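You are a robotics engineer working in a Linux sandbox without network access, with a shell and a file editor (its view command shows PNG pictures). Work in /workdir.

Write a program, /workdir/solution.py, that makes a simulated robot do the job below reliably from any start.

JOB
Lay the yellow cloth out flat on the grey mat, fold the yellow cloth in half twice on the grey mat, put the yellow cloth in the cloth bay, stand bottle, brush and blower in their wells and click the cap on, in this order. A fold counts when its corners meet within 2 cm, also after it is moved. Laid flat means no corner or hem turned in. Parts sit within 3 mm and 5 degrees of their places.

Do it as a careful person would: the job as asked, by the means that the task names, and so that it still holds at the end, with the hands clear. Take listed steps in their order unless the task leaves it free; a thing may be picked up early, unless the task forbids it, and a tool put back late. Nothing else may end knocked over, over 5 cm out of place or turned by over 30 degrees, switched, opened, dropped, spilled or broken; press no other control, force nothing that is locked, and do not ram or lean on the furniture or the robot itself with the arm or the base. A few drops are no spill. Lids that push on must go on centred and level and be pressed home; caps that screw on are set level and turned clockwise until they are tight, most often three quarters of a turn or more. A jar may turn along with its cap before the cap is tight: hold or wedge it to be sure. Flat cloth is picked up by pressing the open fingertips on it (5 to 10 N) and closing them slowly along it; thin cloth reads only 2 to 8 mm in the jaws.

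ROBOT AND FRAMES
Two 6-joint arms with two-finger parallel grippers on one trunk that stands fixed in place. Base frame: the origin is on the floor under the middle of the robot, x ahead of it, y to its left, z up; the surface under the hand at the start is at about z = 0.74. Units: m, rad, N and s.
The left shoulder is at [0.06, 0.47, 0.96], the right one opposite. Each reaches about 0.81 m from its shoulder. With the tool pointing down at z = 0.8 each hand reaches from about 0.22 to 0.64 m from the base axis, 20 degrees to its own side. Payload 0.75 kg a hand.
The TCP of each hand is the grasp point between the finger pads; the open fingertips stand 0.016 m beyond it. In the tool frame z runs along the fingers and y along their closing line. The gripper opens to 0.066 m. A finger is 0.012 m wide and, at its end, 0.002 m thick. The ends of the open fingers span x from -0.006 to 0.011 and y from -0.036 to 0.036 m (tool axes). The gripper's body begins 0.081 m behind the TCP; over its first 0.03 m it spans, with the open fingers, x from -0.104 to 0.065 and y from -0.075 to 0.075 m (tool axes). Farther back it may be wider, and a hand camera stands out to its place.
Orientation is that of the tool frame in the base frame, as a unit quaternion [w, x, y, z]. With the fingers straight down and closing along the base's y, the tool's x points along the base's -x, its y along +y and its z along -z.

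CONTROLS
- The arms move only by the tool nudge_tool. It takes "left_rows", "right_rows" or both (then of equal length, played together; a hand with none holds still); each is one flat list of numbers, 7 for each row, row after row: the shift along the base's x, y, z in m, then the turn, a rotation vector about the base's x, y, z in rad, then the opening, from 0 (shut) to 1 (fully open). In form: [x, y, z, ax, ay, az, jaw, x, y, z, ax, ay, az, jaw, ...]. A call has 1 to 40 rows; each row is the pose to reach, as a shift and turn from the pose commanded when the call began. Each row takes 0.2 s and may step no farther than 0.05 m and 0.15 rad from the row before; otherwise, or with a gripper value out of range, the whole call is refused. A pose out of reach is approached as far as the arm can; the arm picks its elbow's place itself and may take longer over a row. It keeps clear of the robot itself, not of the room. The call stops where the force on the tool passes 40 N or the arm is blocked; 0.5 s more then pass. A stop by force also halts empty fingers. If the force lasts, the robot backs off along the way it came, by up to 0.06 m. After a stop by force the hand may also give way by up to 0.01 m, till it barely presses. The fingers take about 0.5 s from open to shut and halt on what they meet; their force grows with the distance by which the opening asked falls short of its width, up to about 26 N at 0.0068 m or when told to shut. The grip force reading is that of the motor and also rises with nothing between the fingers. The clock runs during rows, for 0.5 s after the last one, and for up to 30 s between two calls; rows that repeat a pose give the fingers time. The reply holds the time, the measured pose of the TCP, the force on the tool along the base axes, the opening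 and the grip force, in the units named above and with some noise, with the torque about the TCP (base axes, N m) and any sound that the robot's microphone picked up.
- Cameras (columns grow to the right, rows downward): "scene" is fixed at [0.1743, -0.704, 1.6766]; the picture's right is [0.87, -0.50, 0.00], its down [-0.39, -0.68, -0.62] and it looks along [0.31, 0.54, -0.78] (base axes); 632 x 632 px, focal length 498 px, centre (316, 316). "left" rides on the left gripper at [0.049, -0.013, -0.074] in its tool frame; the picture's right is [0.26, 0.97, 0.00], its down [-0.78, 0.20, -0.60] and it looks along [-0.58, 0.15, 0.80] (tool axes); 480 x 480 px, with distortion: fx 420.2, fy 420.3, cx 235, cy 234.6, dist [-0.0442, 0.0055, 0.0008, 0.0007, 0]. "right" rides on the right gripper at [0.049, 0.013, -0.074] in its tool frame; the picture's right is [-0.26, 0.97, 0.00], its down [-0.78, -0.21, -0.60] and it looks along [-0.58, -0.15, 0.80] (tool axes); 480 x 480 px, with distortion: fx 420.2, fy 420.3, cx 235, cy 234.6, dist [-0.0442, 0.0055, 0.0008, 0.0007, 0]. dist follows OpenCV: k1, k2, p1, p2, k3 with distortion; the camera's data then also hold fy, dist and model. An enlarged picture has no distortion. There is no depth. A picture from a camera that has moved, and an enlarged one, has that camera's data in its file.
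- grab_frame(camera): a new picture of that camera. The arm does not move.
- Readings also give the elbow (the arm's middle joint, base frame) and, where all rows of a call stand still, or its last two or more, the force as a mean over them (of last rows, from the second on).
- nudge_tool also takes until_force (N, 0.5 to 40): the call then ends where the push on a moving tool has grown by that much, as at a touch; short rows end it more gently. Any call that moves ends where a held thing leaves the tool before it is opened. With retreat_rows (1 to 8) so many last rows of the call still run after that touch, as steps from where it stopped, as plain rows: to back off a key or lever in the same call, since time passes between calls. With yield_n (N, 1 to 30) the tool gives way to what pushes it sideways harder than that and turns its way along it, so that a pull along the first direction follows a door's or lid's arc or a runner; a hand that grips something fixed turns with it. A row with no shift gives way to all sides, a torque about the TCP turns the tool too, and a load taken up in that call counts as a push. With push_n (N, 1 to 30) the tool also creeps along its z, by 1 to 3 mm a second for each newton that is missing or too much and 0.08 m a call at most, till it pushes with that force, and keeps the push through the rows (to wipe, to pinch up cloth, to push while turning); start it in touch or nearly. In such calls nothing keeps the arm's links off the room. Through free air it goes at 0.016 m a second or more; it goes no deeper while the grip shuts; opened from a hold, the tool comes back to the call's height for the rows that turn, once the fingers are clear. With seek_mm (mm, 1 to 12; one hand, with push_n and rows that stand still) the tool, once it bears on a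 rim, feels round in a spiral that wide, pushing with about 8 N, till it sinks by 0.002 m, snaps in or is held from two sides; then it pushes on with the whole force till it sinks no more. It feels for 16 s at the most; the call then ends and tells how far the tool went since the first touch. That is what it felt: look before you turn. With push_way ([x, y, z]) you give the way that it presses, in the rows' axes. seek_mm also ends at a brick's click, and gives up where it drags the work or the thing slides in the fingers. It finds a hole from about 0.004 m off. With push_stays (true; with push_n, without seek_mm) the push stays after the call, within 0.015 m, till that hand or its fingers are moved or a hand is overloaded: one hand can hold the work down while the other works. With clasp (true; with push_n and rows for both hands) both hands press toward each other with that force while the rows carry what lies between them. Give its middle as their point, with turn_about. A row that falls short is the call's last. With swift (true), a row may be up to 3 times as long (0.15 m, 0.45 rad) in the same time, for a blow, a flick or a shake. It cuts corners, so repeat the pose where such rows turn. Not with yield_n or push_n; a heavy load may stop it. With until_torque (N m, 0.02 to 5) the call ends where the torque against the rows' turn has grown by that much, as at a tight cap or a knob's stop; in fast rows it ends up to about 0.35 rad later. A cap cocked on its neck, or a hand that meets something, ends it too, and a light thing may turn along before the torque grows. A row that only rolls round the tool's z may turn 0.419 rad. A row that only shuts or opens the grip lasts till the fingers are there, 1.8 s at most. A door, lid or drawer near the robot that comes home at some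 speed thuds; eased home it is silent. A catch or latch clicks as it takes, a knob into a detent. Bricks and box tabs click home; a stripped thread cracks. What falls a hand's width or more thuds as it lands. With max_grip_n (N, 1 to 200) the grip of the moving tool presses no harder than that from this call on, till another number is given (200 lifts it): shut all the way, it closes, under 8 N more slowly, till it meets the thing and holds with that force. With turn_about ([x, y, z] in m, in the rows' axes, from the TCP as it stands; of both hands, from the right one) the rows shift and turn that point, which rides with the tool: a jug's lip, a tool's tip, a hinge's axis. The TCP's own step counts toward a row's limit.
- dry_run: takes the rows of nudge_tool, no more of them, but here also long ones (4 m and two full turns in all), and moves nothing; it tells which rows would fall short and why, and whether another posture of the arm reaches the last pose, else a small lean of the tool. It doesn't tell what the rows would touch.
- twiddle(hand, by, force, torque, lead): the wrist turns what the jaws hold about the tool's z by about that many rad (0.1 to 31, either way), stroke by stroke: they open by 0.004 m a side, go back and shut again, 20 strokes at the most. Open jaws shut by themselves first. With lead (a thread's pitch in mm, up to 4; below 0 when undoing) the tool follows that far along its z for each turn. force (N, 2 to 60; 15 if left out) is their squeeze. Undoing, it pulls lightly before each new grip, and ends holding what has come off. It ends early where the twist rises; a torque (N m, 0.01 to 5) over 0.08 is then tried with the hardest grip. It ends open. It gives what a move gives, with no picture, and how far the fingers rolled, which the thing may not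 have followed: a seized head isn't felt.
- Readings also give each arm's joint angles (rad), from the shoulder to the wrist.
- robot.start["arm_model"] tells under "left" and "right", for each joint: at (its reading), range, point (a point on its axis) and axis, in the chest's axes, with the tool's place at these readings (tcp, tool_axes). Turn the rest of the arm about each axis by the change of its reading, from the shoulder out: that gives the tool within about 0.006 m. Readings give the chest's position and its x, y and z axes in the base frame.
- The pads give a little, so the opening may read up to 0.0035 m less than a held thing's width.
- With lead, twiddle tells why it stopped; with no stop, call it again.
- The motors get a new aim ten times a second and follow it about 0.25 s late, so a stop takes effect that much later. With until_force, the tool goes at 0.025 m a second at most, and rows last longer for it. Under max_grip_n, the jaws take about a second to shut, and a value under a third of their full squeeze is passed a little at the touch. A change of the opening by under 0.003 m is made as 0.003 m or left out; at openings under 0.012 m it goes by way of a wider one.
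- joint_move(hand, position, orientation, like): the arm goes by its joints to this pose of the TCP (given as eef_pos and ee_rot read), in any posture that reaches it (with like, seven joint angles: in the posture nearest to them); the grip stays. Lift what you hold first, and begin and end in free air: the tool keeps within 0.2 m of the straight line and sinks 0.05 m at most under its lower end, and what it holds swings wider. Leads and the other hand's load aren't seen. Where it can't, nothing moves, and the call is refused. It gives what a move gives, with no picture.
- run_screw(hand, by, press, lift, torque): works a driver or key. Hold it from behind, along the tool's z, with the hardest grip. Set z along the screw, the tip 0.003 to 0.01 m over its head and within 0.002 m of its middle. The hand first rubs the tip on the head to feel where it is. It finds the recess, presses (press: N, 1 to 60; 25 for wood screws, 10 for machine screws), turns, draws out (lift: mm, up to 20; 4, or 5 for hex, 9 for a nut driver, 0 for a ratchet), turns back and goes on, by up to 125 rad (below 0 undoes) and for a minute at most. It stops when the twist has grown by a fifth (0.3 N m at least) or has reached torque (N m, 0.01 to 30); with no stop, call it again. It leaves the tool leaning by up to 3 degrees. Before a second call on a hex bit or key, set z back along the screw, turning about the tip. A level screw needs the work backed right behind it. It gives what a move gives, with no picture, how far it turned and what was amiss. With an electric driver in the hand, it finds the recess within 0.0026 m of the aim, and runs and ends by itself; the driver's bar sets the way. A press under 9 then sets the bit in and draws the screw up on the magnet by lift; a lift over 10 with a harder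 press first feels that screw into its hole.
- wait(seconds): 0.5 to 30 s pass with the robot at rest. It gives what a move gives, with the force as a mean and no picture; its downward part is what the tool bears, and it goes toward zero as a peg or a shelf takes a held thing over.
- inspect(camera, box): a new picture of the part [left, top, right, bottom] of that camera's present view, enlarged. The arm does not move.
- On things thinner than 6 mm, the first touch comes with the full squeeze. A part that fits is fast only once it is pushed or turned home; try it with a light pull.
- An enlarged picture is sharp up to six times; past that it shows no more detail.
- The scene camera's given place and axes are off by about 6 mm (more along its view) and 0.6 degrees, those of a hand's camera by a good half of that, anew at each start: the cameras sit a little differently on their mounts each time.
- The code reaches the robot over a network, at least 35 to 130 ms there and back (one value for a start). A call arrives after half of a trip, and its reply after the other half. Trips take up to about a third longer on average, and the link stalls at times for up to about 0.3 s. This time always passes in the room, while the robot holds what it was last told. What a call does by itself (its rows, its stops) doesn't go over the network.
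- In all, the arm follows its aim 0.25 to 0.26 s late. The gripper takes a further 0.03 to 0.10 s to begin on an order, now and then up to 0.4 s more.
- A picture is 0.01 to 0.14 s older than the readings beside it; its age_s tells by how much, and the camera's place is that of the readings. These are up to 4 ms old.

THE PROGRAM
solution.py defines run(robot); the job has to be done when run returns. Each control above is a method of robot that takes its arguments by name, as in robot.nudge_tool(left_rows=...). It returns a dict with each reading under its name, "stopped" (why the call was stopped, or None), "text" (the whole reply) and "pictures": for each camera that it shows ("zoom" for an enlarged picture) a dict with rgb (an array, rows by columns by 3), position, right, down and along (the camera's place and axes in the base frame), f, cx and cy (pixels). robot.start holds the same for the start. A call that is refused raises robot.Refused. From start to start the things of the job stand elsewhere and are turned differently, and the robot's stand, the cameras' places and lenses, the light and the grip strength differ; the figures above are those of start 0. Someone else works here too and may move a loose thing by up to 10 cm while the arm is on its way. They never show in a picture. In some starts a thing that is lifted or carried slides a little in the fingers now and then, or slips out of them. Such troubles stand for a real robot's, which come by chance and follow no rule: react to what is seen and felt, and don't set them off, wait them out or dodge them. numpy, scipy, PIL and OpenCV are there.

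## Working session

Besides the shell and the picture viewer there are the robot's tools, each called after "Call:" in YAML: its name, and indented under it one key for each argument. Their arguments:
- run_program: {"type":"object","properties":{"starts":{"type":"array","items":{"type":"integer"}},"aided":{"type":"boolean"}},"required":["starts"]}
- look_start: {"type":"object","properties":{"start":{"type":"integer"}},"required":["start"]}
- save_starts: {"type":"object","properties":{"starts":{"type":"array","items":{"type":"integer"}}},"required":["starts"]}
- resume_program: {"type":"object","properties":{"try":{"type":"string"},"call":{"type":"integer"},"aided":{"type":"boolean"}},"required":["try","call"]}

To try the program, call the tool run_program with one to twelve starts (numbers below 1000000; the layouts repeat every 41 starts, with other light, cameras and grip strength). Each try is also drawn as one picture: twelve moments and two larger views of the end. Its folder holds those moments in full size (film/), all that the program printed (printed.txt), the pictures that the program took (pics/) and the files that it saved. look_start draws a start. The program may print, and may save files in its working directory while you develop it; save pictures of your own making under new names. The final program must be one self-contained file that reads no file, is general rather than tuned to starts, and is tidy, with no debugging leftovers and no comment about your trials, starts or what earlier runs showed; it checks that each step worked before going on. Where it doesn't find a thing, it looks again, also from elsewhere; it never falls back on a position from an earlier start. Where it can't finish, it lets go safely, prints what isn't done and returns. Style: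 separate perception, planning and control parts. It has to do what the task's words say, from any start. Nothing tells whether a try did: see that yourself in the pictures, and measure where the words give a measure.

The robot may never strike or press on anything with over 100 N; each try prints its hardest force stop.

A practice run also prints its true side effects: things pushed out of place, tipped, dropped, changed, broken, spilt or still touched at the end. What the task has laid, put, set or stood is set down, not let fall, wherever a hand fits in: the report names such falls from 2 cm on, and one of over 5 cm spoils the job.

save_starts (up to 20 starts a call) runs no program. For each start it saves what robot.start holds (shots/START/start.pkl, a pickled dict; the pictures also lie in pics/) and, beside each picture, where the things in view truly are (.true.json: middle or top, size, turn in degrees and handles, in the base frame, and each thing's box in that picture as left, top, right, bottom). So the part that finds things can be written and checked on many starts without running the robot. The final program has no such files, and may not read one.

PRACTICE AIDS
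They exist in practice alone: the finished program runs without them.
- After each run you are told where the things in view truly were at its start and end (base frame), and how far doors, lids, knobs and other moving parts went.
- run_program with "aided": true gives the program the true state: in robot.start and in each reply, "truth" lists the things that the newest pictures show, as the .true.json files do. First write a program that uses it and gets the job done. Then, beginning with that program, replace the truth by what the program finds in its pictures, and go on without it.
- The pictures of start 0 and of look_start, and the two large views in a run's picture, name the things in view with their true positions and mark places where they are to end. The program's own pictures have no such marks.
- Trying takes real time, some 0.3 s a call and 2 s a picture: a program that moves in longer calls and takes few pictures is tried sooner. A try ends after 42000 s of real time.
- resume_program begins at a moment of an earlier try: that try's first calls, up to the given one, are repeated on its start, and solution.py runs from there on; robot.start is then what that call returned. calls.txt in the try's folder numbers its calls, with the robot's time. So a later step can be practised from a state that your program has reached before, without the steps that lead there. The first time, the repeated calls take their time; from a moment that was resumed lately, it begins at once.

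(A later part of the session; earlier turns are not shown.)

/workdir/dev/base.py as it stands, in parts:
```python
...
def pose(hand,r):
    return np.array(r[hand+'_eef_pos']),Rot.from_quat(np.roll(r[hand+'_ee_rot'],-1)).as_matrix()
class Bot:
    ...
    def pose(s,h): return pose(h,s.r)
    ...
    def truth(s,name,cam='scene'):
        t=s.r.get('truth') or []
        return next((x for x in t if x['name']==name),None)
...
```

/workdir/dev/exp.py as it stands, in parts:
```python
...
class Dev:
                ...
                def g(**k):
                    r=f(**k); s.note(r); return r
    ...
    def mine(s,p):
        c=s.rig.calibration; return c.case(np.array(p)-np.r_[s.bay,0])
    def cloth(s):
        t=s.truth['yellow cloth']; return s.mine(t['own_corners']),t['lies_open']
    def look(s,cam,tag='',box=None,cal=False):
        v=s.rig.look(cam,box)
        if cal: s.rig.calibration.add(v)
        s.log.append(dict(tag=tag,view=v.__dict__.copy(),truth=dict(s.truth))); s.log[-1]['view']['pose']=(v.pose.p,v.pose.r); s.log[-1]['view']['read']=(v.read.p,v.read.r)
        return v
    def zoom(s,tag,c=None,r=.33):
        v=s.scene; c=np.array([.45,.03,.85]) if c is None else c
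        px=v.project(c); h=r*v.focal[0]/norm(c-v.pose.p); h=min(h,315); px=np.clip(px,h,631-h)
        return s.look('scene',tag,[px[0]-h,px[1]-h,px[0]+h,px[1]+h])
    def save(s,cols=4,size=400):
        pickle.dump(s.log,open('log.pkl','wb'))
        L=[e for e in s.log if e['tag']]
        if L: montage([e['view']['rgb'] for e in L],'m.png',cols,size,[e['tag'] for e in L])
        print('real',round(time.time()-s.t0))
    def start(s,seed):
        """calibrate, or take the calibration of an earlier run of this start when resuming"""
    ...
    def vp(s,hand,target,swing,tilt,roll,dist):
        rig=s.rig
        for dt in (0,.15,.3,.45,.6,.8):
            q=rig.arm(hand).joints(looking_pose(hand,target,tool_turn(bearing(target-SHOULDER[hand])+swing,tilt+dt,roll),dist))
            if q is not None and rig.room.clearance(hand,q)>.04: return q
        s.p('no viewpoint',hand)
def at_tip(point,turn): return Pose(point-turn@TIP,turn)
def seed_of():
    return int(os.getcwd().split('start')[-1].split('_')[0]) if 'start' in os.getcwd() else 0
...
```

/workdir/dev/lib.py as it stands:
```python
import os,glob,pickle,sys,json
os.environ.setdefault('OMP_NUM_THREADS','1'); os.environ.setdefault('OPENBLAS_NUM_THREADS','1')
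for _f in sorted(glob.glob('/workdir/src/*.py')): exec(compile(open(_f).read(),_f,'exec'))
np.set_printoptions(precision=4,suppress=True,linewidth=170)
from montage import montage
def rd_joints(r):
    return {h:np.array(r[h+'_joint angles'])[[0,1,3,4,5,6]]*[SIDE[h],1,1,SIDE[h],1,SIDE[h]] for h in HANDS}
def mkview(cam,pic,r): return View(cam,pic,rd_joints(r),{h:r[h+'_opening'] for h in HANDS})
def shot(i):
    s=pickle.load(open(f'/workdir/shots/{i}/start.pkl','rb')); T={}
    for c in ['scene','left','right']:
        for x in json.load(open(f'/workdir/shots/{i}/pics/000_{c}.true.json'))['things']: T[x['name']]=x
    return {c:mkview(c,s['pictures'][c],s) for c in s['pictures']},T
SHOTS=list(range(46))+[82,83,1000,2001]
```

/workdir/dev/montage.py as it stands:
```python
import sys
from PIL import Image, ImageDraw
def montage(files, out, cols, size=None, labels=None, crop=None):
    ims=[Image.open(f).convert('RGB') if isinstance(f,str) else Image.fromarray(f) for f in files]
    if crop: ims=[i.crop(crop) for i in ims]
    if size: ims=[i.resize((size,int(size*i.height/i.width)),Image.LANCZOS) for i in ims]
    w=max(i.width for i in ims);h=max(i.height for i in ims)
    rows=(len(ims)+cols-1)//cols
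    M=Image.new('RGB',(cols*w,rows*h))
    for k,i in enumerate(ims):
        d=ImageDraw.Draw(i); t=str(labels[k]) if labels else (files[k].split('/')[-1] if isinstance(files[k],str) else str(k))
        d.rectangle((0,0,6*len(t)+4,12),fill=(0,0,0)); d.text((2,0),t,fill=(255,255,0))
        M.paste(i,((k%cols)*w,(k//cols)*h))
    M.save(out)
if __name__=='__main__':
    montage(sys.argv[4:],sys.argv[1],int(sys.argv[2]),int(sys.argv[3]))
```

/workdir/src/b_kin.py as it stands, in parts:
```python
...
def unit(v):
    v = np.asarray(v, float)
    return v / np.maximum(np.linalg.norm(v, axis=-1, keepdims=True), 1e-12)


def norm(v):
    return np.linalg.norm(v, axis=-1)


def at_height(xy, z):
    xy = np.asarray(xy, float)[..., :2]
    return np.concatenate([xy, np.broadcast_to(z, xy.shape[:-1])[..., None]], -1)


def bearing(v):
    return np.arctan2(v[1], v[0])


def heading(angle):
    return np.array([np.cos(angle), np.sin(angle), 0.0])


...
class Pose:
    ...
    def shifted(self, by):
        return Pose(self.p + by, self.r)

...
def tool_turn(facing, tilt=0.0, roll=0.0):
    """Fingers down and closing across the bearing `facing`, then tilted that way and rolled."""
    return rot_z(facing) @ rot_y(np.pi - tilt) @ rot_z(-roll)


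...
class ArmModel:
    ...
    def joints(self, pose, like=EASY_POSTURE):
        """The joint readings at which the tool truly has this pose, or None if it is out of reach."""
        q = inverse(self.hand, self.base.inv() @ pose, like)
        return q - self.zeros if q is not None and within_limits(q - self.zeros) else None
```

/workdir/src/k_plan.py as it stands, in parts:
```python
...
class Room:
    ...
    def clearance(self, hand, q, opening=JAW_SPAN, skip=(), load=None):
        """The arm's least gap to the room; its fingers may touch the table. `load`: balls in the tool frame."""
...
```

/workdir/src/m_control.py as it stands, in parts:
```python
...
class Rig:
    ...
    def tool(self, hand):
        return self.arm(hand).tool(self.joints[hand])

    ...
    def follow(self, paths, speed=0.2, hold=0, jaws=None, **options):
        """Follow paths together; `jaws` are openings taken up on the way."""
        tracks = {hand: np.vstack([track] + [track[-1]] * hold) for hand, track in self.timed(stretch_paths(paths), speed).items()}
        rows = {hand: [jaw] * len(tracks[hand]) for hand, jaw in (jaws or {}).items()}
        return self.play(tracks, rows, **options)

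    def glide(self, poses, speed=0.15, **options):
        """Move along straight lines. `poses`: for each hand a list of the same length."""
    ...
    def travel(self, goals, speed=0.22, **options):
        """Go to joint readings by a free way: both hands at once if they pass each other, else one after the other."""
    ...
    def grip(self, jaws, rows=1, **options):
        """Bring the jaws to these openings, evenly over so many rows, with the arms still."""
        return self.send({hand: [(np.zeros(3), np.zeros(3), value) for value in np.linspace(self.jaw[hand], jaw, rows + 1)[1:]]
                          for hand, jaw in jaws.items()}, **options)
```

```bash
cd /workdir/dev; which gcc cc g++ clang tcc rustc; cat > t_c.py <<'E'
from lib import *
ims=[];lab=[]
for i in SHOTS:
    V,T=shot(i); t=T['yellow cloth']; c=np.array(t['centre']); C=np.array(t['own_corners'])
    print(i,' '.join('(%3.0f %4.0f z%2.0f)'%(norm((k-c)[:2])*1000,np.degrees(bearing(k-c)),(k[2]-.74)*1000) for k in C),t['lies_open'])
    best=None
    for n,v in V.items():
        px=v.project(c); h=.15*v.focal[0]/norm(c-v.pose.p)
        if not v.shows(c): continue
        M=np.array([[150/h,0,150-px[0]*150/h],[0,150/h,150-px[1]*150/h]]); im=cv2.warpAffine(v.rgb,M,(300,300),flags=cv2.INTER_CUBIC); r=im.astype(int)
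        y=((r[...,0]>r[...,2]+40)&(r[...,1]>r[...,2]+30)).mean()*h**.5
        if n=='scene':
            for k,p in enumerate(v.project(C)): cv2.putText(im,str(k),tuple((M@np.r_[p,1]+[-4,4]).astype(int)),0,.4,(255,0,0),1)
        if best is None or y>best[0]: best=(y,im)
    if best and best[0]>.9: ims.append(best[1]); lab.append(i)
montage(ims[:24],'m1.png',6,260,lab)
E
python t_c.py
```

```text
0 (112  140 z 7) ( 68  178 z 1) (121  -67 z 1) (103   72 z 1) 0.21
1 (108  168 z10) ( 75 -122 z 1) (104  -37 z 1) (109  102 z 1) 0.21
2 (118  139 z10) ( 65  177 z 1) (113  -78 z 2) ( 85   76 z12) 0.24
3 (114  143 z 5) (100 -165 z 1) (114  -45 z 2) (112   76 z 1) 0.24
4 (102  142 z 6) ( 65 -163 z 1) (117  -74 z 1) (107   80 z 1) 0.2
5 (110  153 z 8) ( 68 -159 z 1) (107  -45 z 1) (114   81 z 1) 0.23
6 (130  174 z14) ( 88 -141 z 3) ( 91  -31 z 2) (136   76 z 1) 0.28
7 (119  168 z 7) ( 78 -149 z 1) (113  -53 z 2) (100   77 z 1) 0.28
8 (113  140 z 9) ( 81 -170 z 2) ( 97  -58 z 1) (115   88 z 1) 0.26
9 (118  141 z14) ( 67  172 z 1) (111  -65 z 4) ( 91   64 z17) 0.22
10 (109  143 z13) ( 67  173 z 1) (117  -86 z 1) ( 89   79 z15) 0.22
11 (109  162 z12) ( 71 -128 z 2) (124  -46 z 1) ( 91  109 z 1) 0.22
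12 (118  140 z 8) ( 82 -173 z 1) (118  -77 z 2) ( 94   68 z28) 0.25
13 (115  144 z 1) ( 92 -164 z 1) ( 98  -30 z 1) ( 94   89 z 4) 0.23
14 (117  172 z11) ( 89 -137 z 4) (108  -15 z 1) (106  116 z 2) 0.23
15 ( 98  151 z 2) ( 54 -152 z 1) (102  -50 z12) (113   94 z 1) 0.2
16 (104  152 z 7) ( 68  180 z 1) (119  -63 z 3) ( 98   88 z 1) 0.21
17 (110  160 z13) ( 74 -136 z 1) (138  -48 z 3) ( 93  111 z 1) 0.23
18 (112  179 z 4) ( 88 -126 z 1) (114  -13 z 3) (105  114 z 1) 0.22
19 (108  144 z 1) ( 90 -142 z 1) (128  -46 z 1) (106   91 z 1) 0.22
20 (103  149 z 5) ( 63 -176 z 1) (109  -53 z 1) ( 96  100 z 1) 0.2
21 (109  157 z 7) ( 77 -168 z 1) (129  -61 z 1) ( 90   96 z 1) 0.23
22 (108  131 z 6) ( 70  178 z 1) (126  -89 z 2) ( 95   76 z 1) 0.21
23 (114  178 z13) ( 70 -139 z 1) ( 98  -17 z 1) (101  110 z 1) 0.23
24 (119  176 z 7) ( 82 -137 z 6) (128  -17 z 5) (107  105 z 1) 0.22
25 (110  159 z 5) ( 64 -144 z 2) (104  -32 z 1) (117   95 z 1) 0.21
26 (114  168 z 9) ( 73 -143 z 5) ( 94  -21 z 1) (112  103 z13) 0.23
27 (118  151 z14) ( 65 -157 z 1) (110  -46 z 1) (104   79 z 1) 0.22
28 (116  151 z11) ( 79 -168 z 1) (138  -57 z 1) (115   75 z 1) 0.26
29 (105  161 z 5) ( 90 -141 z 1) (127  -59 z 1) ( 95  106 z 1) 0.21
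30 (117  148 z 9) ( 91 -161 z 1) (127  -54 z 1) (102   86 z13) 0.24
31 (121  163 z 9) ( 73 -146 z 1) (124  -45 z 4) (101   88 z 4) 0.22
32 (106  151 z 6) ( 65 -174 z 1) (127  -66 z 1) (112   80 z 1) 0.22
33 (116  168 z 7) ( 65 -139 z 1) (113  -25 z 1) ( 76  106 z 4) 0.21
34 (108  138 z13) ( 66  170 z 1) (106  -77 z 1) (100   83 z16) 0.21
35 (114  141 z 8) ( 71 -167 z 4) (111  -67 z 1) ( 91   75 z11) 0.21
36 (106  149 z 6) ( 63 -176 z 1) (128  -63 z 1) (109   75 z 1) 0.22
37 (110  178 z 9) ( 92 -124 z 1) (115  -12 z 3) (109  113 z 1) 0.21
38 (107  143 z12) ( 66  170 z 1) (125  -84 z 2) ( 87   97 z10) 0.21
39 (120  173 z 8) ( 79 -144 z 1) (109  -20 z 1) (116   89 z 1) 0.27
40 (119  178 z11) ( 83 -128 z 1) (117  -18 z 1) (110  103 z 1) 0.22
41 (112  140 z 7) ( 68  178 z 1) (121  -67 z 1) (103   72 z 1) 0.21
42 (108  168 z10) ( 75 -122 z 1) (104  -37 z 1) (109  102 z 1) 0.21
43 (118  139 z10) ( 65  177 z 1) (113  -78 z 2) ( 85   76 z12) 0.24
44 (114  143 z 5) (100 -165 z 1) (114  -45 z 2) (112   76 z 1) 0.24
45 (102  142 z 6) ( 65 -163 z 1) (118  -74 z 1) (107   80 z 1) 0.2
82 (112  140 z 7) ( 68  178 z 1) (121  -67 z 1) (103   72 z 1) 0.21
83 (108  168 z10) ( 75 -122 z 1) (104  -37 z 1) (109  102 z 1) 0.21
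1000 (104  152 z 7) ( 68  180 z 1) (119  -63 z 3) ( 98   88 z 1) 0.21
2001 (116  168 z 7) ( 65 -139 z 1) (113  -25 z 1) ( 77  106 z 4) 0.21which: no gcc in (/usr/local/sbin:/usr/local/bin:/usr/sbin:/usr/bin:/sbin:/bin)
which: no cc in (/usr/local/sbin:/usr/local/bin:/usr/sbin:/usr/bin:/sbin:/bin)
which: no g++ in (/usr/local/sbin:/usr/local/bin:/usr/sbin:/usr/bin:/sbin:/bin)
which: no clang in (/usr/local/sbin:/usr/local/bin:/usr/sbin:/usr/bin:/sbin:/bin)
which: no tcc in (/usr/local/sbin:/usr/local/bin:/usr/sbin:/usr/bin:/sbin:/bin)
which: no rustc in (/usr/local/sbin:/usr/local/bin:/usr/sbin:/usr/bin:/sbin:/bin)
```

View /workdir/dev/m1.png

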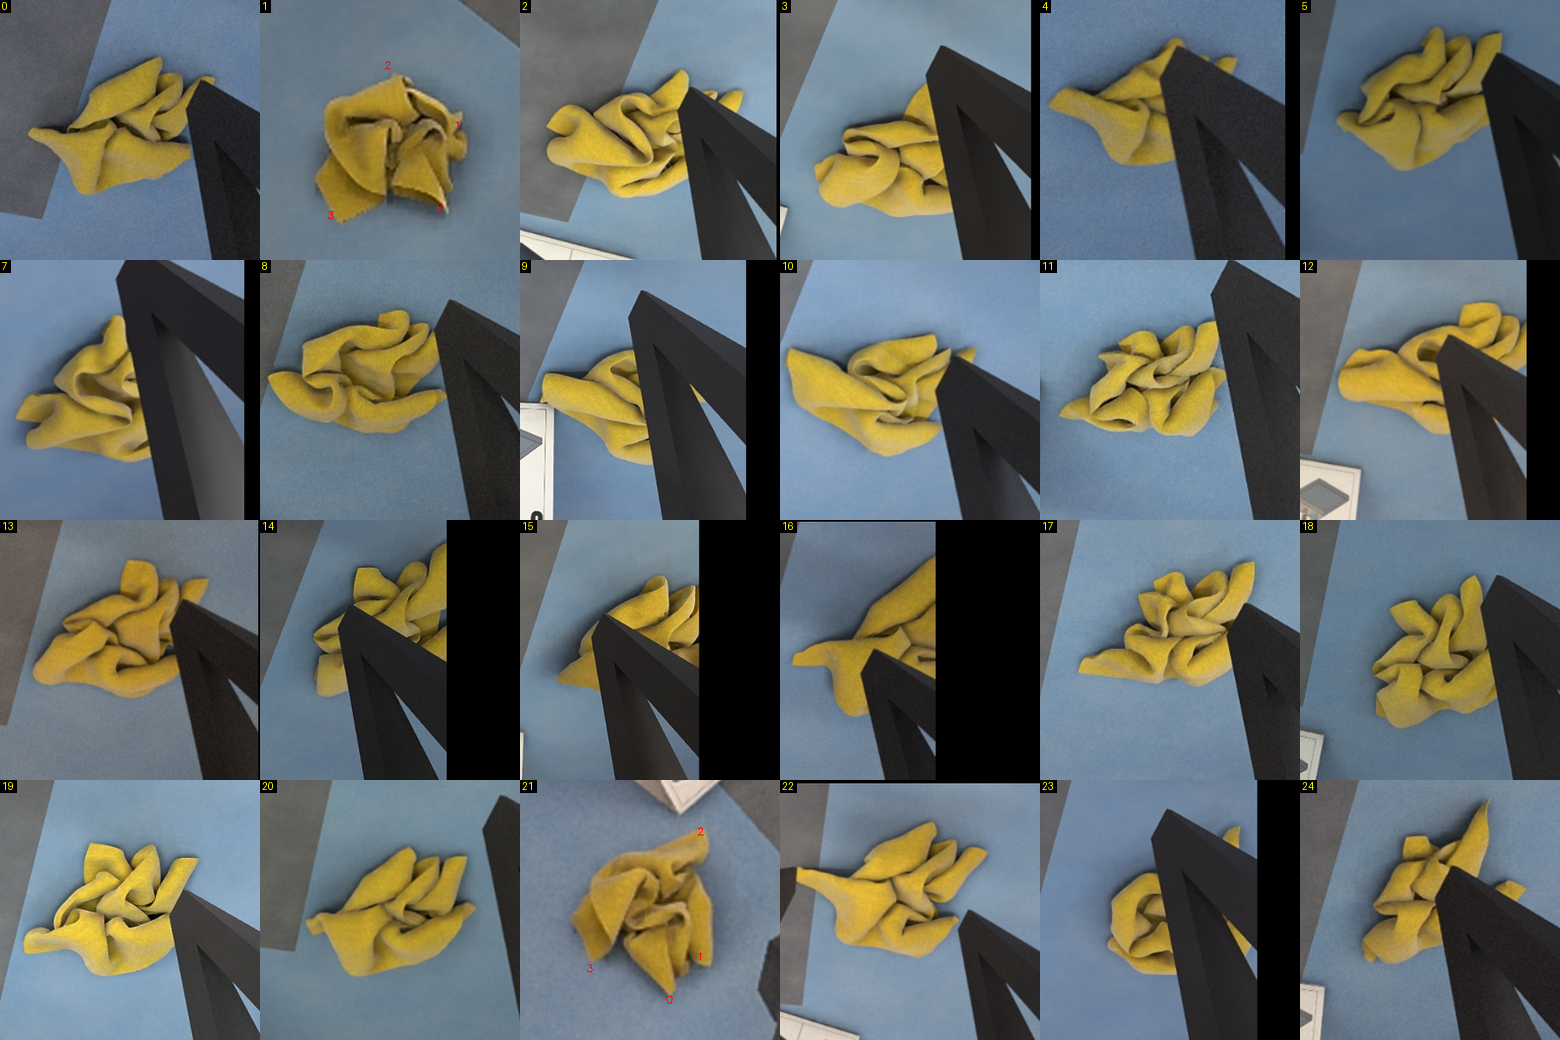

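```bash
cd /workdir; cat >> dev/exp.py <<'E'
def turn_for(rig,h,g,facing,slop=(0,.2,-.2,.4,-.4,.6,-.6,.8,-.8,1.1,-1.1)):
    b=bearing(g-SHOULDER[h]); best=None
    for s in slop:
        for t in (0,.2,.35,.5,.65,.8,-.2,-.4,-.6):
            R=tool_turn(facing+s,t); qs=[rig.arm(h).joints(at_tip(g+z*UP+.01*heading(b),R)) for z in (0,.08)]
            if any(q is None for q in qs) or rig.room.clearance(h,qs[0],.04)<.008: continue
            c=abs(s)*2+abs(t-.1)
            if best is None or c<best[0]: best=(c,R,round(facing+s,2),t,s)
    return best
def pinch2(d,G,jaw=.6,n=6,look=False,rows=2):
    rig=d.rig
    rig.travel({h:rig.arm(h).joints(at_tip(g+.06*UP,R)) for h,(g,R) in G.items()},jaws={h:jaw for h in G})
    rig.glide({h:[at_tip(g+.003*UP,R)] for h,(g,R) in G.items()},.08)
    rig.grip({h:jaw for h in G},3,push_n=n,push_way=[0,0,-1]); d.p('push',[((rig.tip(h)-g)*1000).round() for h,(g,R) in G.items()],[rig.force[h][2] for h in G])
    if look: [d.look(h,'pressed') for h in G]
    rig.grip({h:0 for h in G},rows,push_n=n,push_way=[0,0,-1]); d.p('shut',[(rig.opening[h],rig.reply[h+'_grasp_force']) for h in G])
    if look: [d.look(h,'shut') for h in G]
def wend(rig,h,poses):
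    """joint-space path through poses"""
    path=[rig.joints[h]]
    for P in poses:
        q=rig.arm(h).joints(P,path[-1]); assert q is not None,(h,P.p)
        path+=list(np.linspace(path[-1],q,13)[1:])
    return np.array(path)
def r3(x): return (np.array(x)*1000).round().astype(int).tolist()
E
cat > solution.py <<'E'
import sys; sys.path.insert(0,'/workdir/dev')
from exp import *
def run(robot):
    d=Dev(robot); rig=d.rig
    try:
        d.start(seed_of()); cal=rig.calibration
        cen=d.mine(d.truth['yellow cloth']['centre']); h='left'
        rig.travel({'left':d.vp('left',cen,0,-.5,0,.36),'right':d.vp('right',cal.mat([0,.2,.75]),0,0,0,.5)})
        d.look('left','heap'); C,o=d.cloth()
        w=unit(at_height(cen-C[0],0)); g=at_height(C[0]+.012*w,TABLE)
        b=turn_for(rig,h,g,bearing(w)-np.pi/2); d.p('corner',b[2:])
        pinch2(d,{h:(g,b[1])})
        T=np.array([cal.mat.p[0]-.14,-.04,TABLE]); mid=np.array([min(g[0]-.04,T[0]+.03),(g[1]*2+T[1])/3,TABLE+.04]); mid[0]=max(mid[0],T[0]-.02)
        f2=bearing(cen-T)-np.pi/2
        rig.glide({h:[at_tip(g-.02*w+.03*UP,b[1]),at_tip(mid,tool_turn((b[2]+f2)/2)),at_tip(T+.02*UP,tool_turn(f2)),at_tip(T+.005*UP,tool_turn(f2))]})
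        rig.grip({h:.5}); rig.glide({h:[rig.tool(h).shifted(.06*UP)]},jaws={h:1})
        rig.travel({'left':d.vp('left',(cen+T)/2,0,-.5,0,.45)}); d.look('left','dragged'); C,o=d.cloth(); d.p(r3(C),o)
        cen=d.mine(d.truth['yellow cloth']['centre']); G={}
        for h,k,s in (('right',0,1),('left',3,-1)):
            w=unit(at_height(cen-C[k],0)); g=at_height(C[k]+.012*w,TABLE); b=turn_for(rig,h,g,bearing(w)+s*np.pi/2); G[h]=(g,b[1]); d.p(h,b[2:])
        pinch2(d,G)
        F=cal.mat([-.03,.03,TABLE]); S={'left':1,'right':-1}
        def hold(h,x,z,half,t=.8): 
            for dt in (0,.15,.3,.45,.6):
                P=at_tip(np.array([x,F[1]+S[h]*half,TABLE+z]),tool_turn(-S[h]*(np.pi/2-.25),t+dt))
                if rig.arm(h).joints(P) is not None: break
            return P
        rig.follow({h:wend(rig,h,[rig.tool(h).shifted(.07*UP),hold(h,F[0],.36,.10)]) for h in G}); d.zoom('lifted'); d.p(rig.opening,r3(d.cloth()[0]))
        for half in (.11,.17):
            rig.glide({h:[hold(h,F[0],.36,half)] for h in G},.06,**({'until_force':5} if half>.12 else {})); gap=norm(rig.tip('left')-rig.tip('right')); d.p('gap',r3(gap),rig.force)
        d.zoom('taut'); d.p(rig.opening,r3(d.cloth()[0])); half=gap/2-.004
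        x1=F[0]+.15; x0=F[0]-.14
        rig.glide({h:[hold(h,x1+.02,.34,half),hold(h,x1-.04,.25,half),hold(h,x0+.05,.05,half,.6),hold(h,x0,.012,half,.5)] for h in G},.14)
        d.zoom('laid'); d.p(r3(d.cloth()[0]),d.cloth()[1])
        rig.grip({h:.4 for h in G}); rig.glide({h:[rig.tool(h).shifted(.06*UP-.03*rig.tool(h).r[:,2])] for h in G},jaws={h:1 for h in G})
        rig.travel({h:d.vp(h,F,0,-.3,0,.48) for h in G}); [d.look(h,'flat') for h in G]; d.p(r3(d.cloth()[0]),d.cloth()[1],r3(F))
    finally: d.save(7,300)
E
```

```text
(no output)
```

Call:
run_program:
  starts: [3,7,9,38]
  aided: true

```text
start 3: the program crashed; ended at 31 s after 15 calls; force stops 0; side effects: screen cloth is still touched; picture: runs/009_start3/film.png
truly, at the start (base frame, m): yellow cloth middle [0.528, 0.272, 0.758], its own corners [[0.437, 0.341, 0.745], [0.431, 0.246, 0.741], [0.608, 0.191, 0.742], [0.555, 0.381, 0.741]], 24% lying open; cloth bay top [0.473, -0.42, 0.752], turned -90.0 degrees; screen cleaner bottle middle [0.318, -0.313, 0.799], turned 10.0 degrees; red vent brush middle [0.304, -0.456, 0.79], turned 25.0 degrees; black dust blower middle [0.329, -0.515, 0.798], turned -90.0 degrees; blue spray cap middle [0.329, -0.39, 0.762], turned -90.0 degrees; cleaning board middle [0.467, -0.42, 0.744], turned -90.0 degrees; blue cleaning case middle [0.502, -0.42, 0.762], turned -90.0 degrees
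truly, at the end (base frame, m): yellow cloth middle [0.526, 0.276, 0.756], its own corners [[0.449, 0.329, 0.757], [0.428, 0.245, 0.741], [0.608, 0.191, 0.742], [0.56, 0.387, 0.741]], 25% lying open; grey mat top [0.485, -0.07, 0.74], turned -90.0 degrees; cloth bay top [0.473, -0.42, 0.752], turned -90.0 degrees; screen cleaner bottle middle [0.318, -0.313, 0.799], turned 10.0 degrees; red vent brush middle [0.304, -0.456, 0.79], turned 25.0 degrees; black dust blower middle [0.329, -0.515, 0.798], turned -90.0 degrees; blue spray cap middle [0.329, -0.39, 0.762], turned -90.0 degrees
[13] doubt [np.float64(2.2), np.float64(1.3)]
[17] corner (np.float64(-2.22), 0, 0)
[25] push [array([ 0., -2.,  4.])] [np.float64(10.48)]
[31] shut [(0.0034, 5.1)]
real 151
Traceback (most recent call last):
  File "solution.py", line 15, in run
    rig.glide({h:[at_tip(g-.02*w+.03*UP,b[1]),at_tip(mid,tool_turn((b[2]+f2)/2)),at_tip(T+.02*UP,tool_turn(f2)),at_tip(T+.005*UP,tool_turn(f2))]})
    ~~~~~~~~~^^^^^^^^^^^^^^^^^^^^^^^^^^^^^^^^^^^^^^^^^^^^^^^^^^^^^^^^^^^^^^^^^^^^^^^^^^^^^^^^^^^^^^^^^^^^^^^^^^^^^^^^^^^^^^^^^^^^^^^^^^^^^^^^^^^^^
  File "/workdir/src/m_control.py", line 120, in glide
    raise Failed("a pose is out of reach")
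lib.Failed: a pose is out of reach

start 7: the program crashed; ended at 36 s after 18 calls; force stops 0; side effects: none; picture: runs/009_start7/film.png
truly, at the start (base frame, m): yellow cloth middle [0.58, 0.338, 0.759], its own corners [[0.463, 0.362, 0.747], [0.513, 0.298, 0.741], [0.648, 0.248, 0.742], [0.602, 0.436, 0.741]], 28% lying open; cloth bay top [0.473, -0.37, 0.752], turned -90.0 degrees; screen cleaner bottle middle [0.307, -0.289, 0.799], turned -148.0 degrees; red vent brush middle [0.304, -0.39, 0.79], turned 98.0 degrees; black dust blower middle [0.328, -0.486, 0.798], turned -170.0 degrees; blue spray cap middle [0.329, -0.34, 0.762], turned -90.0 degrees; cleaning board middle [0.467, -0.37, 0.744], turned -90.0 degrees; blue cleaning case middle [0.502, -0.37, 0.762], turned -90.0 degrees; white lead plug middle [0.596, -0.543, 0.752], turned 0.0 degrees; grey lead plug middle [0.583, -0.603, 0.752], turned -2.0 degrees; white lead middle [0.69, -0.543, 0.751]
truly, at the end (base frame, m): yellow cloth middle [0.577, 0.339, 0.758], its own corners [[0.452, 0.357, 0.741], [0.508, 0.297, 0.741], [0.648, 0.248, 0.742], [0.602, 0.436, 0.741]], 30% lying open; cloth bay top [0.473, -0.37, 0.752], turned -90.0 degrees; screen cleaner bottle middle [0.307, -0.289, 0.799], turned -148.0 degrees; red vent brush middle [0.304, -0.39, 0.79], turned 98.0 degrees; black dust blower middle [0.328, -0.486, 0.798], turned -170.0 degrees; blue spray cap middle [0.329, -0.34, 0.762], turned -90.0 degrees; cleaning board middle [0.467, -0.37, 0.744], turned -90.0 degrees; blue cleaning case middle [0.502, -0.37, 0.762], turned -90.0 degrees
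[12] doubt [np.float64(1.3), np.float64(1.6)]
[16] corner (np.float64(-1.76), 0, 0)
[23] push [array([ 1., -3.,  3.])] [np.float64(9.11)]
[29] shut [(0.0, 2.3)]
real 153
Traceback (most recent call last):
  File "solution.py", line 17, in run
    rig.travel({'left':d.vp('left',(cen+T)/2,0,-.5,0,.45)}); d.look('left','dragged'); C,o=d.cloth(); d.p(r3(C),o)
    ~~~~~~~~~~^^^^^^^^^^^^^^^^^^^^^^^^^^^^^^^^^^^^^^^^^^^^^
  File "/workdir/src/m_control.py", line 143, in travel
    raise Failed("the arms are in each other's way")
lib.Failed: the arms are in each other's way

start 9: the program crashed; ended at 42 s after 18 calls; force stops 0; side effects: none; picture: runs/009_start9/film.png
truly, at the start (base frame, m): yellow cloth middle [0.527, 0.246, 0.758], its own corners [[0.435, 0.32, 0.754], [0.461, 0.255, 0.741], [0.574, 0.145, 0.744], [0.567, 0.328, 0.757]], 22% lying open; grey mat top [0.435, -0.07, 0.74], turned -90.0 degrees; cloth bay top [0.423, -0.42, 0.752], turned -90.0 degrees; screen cleaner bottle middle [0.308, -0.218, 0.756], turned -3.0 degrees; red vent brush middle [0.265, -0.463, 0.79], turned 170.0 degrees; black dust blower middle [0.278, -0.545, 0.798], turned -73.0 degrees; blue spray cap middle [0.279, -0.39, 0.762], turned -90.0 degrees; leaflet middle [0.722, -0.014, 0.873], turned -74.0 degrees; cleaning board middle [0.417, -0.42, 0.744], turned -90.0 degrees; blue cleaning case middle [0.452, -0.42, 0.762], turned -90.0 degrees
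truly, at the end (base frame, m): yellow cloth middle [0.349, 0.095, 0.752], its own corners [[0.298, -0.025, 0.749], [0.354, 0.009, 0.741], [0.464, 0.192, 0.753], [0.249, 0.183, 0.743]], 35% lying open; grey mat top [0.435, -0.07, 0.74], turned -90.0 degrees; cloth bay top [0.423, -0.42, 0.752], turned -90.0 degrees; screen cleaner bottle middle [0.308, -0.218, 0.756], turned -3.0 degrees; red vent brush middle [0.265, -0.463, 0.79], turned 170.0 degrees; black dust blower middle [0.278, -0.545, 0.798], turned -73.0 degrees; blue spray cap middle [0.279, -0.39, 0.762], turned -90.0 degrees; cleaning board middle [0.417, -0.42, 0.744], turned -90.0 degrees; leaflet middle [0.722, -0.014, 0.873], turned -74.0 degrees; blue cleaning case middle [0.452, -0.42, 0.762], turned -90.0 degrees
[13] doubt [np.float64(1.5), np.float64(1.1)]
[18] corner (np.float64(-2.25), 0, 0)
[25] push [array([ 1., -4.,  5.])] [np.float64(10.85)]
[36] shut [(0.0039, 9.1)]
real 261
Traceback (most recent call last):
  File "solution.py", line 17, in run
    rig.travel({'left':d.vp('left',(cen+T)/2,0,-.5,0,.45)}); d.look('left','dragged'); C,o=d.cloth(); d.p(r3(C),o)
    ~~~~~~~~~~^^^^^^^^^^^^^^^^^^^^^^^^^^^^^^^^^^^^^^^^^^^^^
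  File "/workdir/src/m_control.py", line 143, in travel
    raise Failed("the arms are in each other's way")
lib.Failed: the arms are in each other's way

start 38: the program crashed; ended at 38 s after 18 calls; force stops 0; side effects: none; picture: runs/009_start38/film.png
truly, at the start (base frame, m): yellow cloth middle [0.383, 0.229, 0.76], its own corners [[0.298, 0.294, 0.752], [0.318, 0.241, 0.741], [0.396, 0.105, 0.742], [0.373, 0.315, 0.75]], 21% lying open; grey mat top [0.435, -0.07, 0.74], turned -90.0 degrees; cloth bay top [0.423, -0.42, 0.752], turned -90.0 degrees; screen cleaner bottle middle [0.282, -0.307, 0.799], turned 33.0 degrees; red vent brush middle [0.287, -0.442, 0.79], turned -96.0 degrees; black dust blower middle [0.279, -0.515, 0.798], turned -90.0 degrees; blue spray cap middle [0.279, -0.39, 0.762], turned -90.0 degrees; cleaning board middle [0.417, -0.42, 0.744], turned -90.0 degrees; blue cleaning case middle [0.452, -0.42, 0.762], turned -90.0 degrees
truly, at the end (base frame, m): yellow cloth middle [0.303, 0.067, 0.757], its own corners [[0.288, -0.029, 0.748], [0.32, -0.004, 0.741], [0.418, 0.132, 0.742], [0.23, 0.016, 0.752]], 22% lying open; grey mat top [0.435, -0.07, 0.74], turned -90.0 degrees; screen cleaner bottle middle [0.282, -0.307, 0.799], turned 33.0 degrees; black dust blower middle [0.279, -0.515, 0.798], turned -90.0 degrees; cleaning board middle [0.417, -0.42, 0.744], turned -90.0 degrees; blue cleaning case middle [0.452, -0.42, 0.762], turned -90.0 degrees
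[13] doubt [np.float64(1.3), np.float64(1.1)]
[17] corner (np.float64(-2.23), 0, 0)
[24] push [array([ 1., -2.,  5.])] [np.float64(12.4)]
[32] shut [(0.0022, 5.0)]
real 226
Traceback (most recent call last):
  File "solution.py", line 17, in run
    rig.travel({'left':d.vp('left',(cen+T)/2,0,-.5,0,.45)}); d.look('left','dragged'); C,o=d.cloth(); d.p(r3(C),o)
    ~~~~~~~~~~^^^^^^^^^^^^^^^^^^^^^^^^^^^^^^^^^^^^^^^^^^^^^
  File "/workdir/src/m_control.py", line 143, in travel
    raise Failed("the arms are in each other's way")
lib.Failed: the arms are in each other's way
```

```bash
cd /workdir; cat runs/009_start9/calls.txt | tail -8; python dev/montage.py dev/m1.png 4 400 $(for s in 3 7 9 38; do ls runs/009_start$s/pics/*_left.png | tail -1; done) $(for s in 3 7 9 38; do ls runs/009_start$s/film/*.png | tail -1; done); ls runs/009_start9/film
```

```text
11 17.6 s grab_frame
12 22.0 s nudge_tool
13 23.8 s nudge_tool
14 24.9 s nudge_tool
15 35.5 s nudge_tool
16 39.7 s nudge_tool
17 40.7 s nudge_tool
18 42.1 s nudge_tool
00_0s.png
01_8s.png
02_8s.png
03_13s.png
04_13s.png
05_22s.png
06_22s.png
07_36s.png
08_36s.png
09_41s.png
10_41s.png
11_42s.png
```

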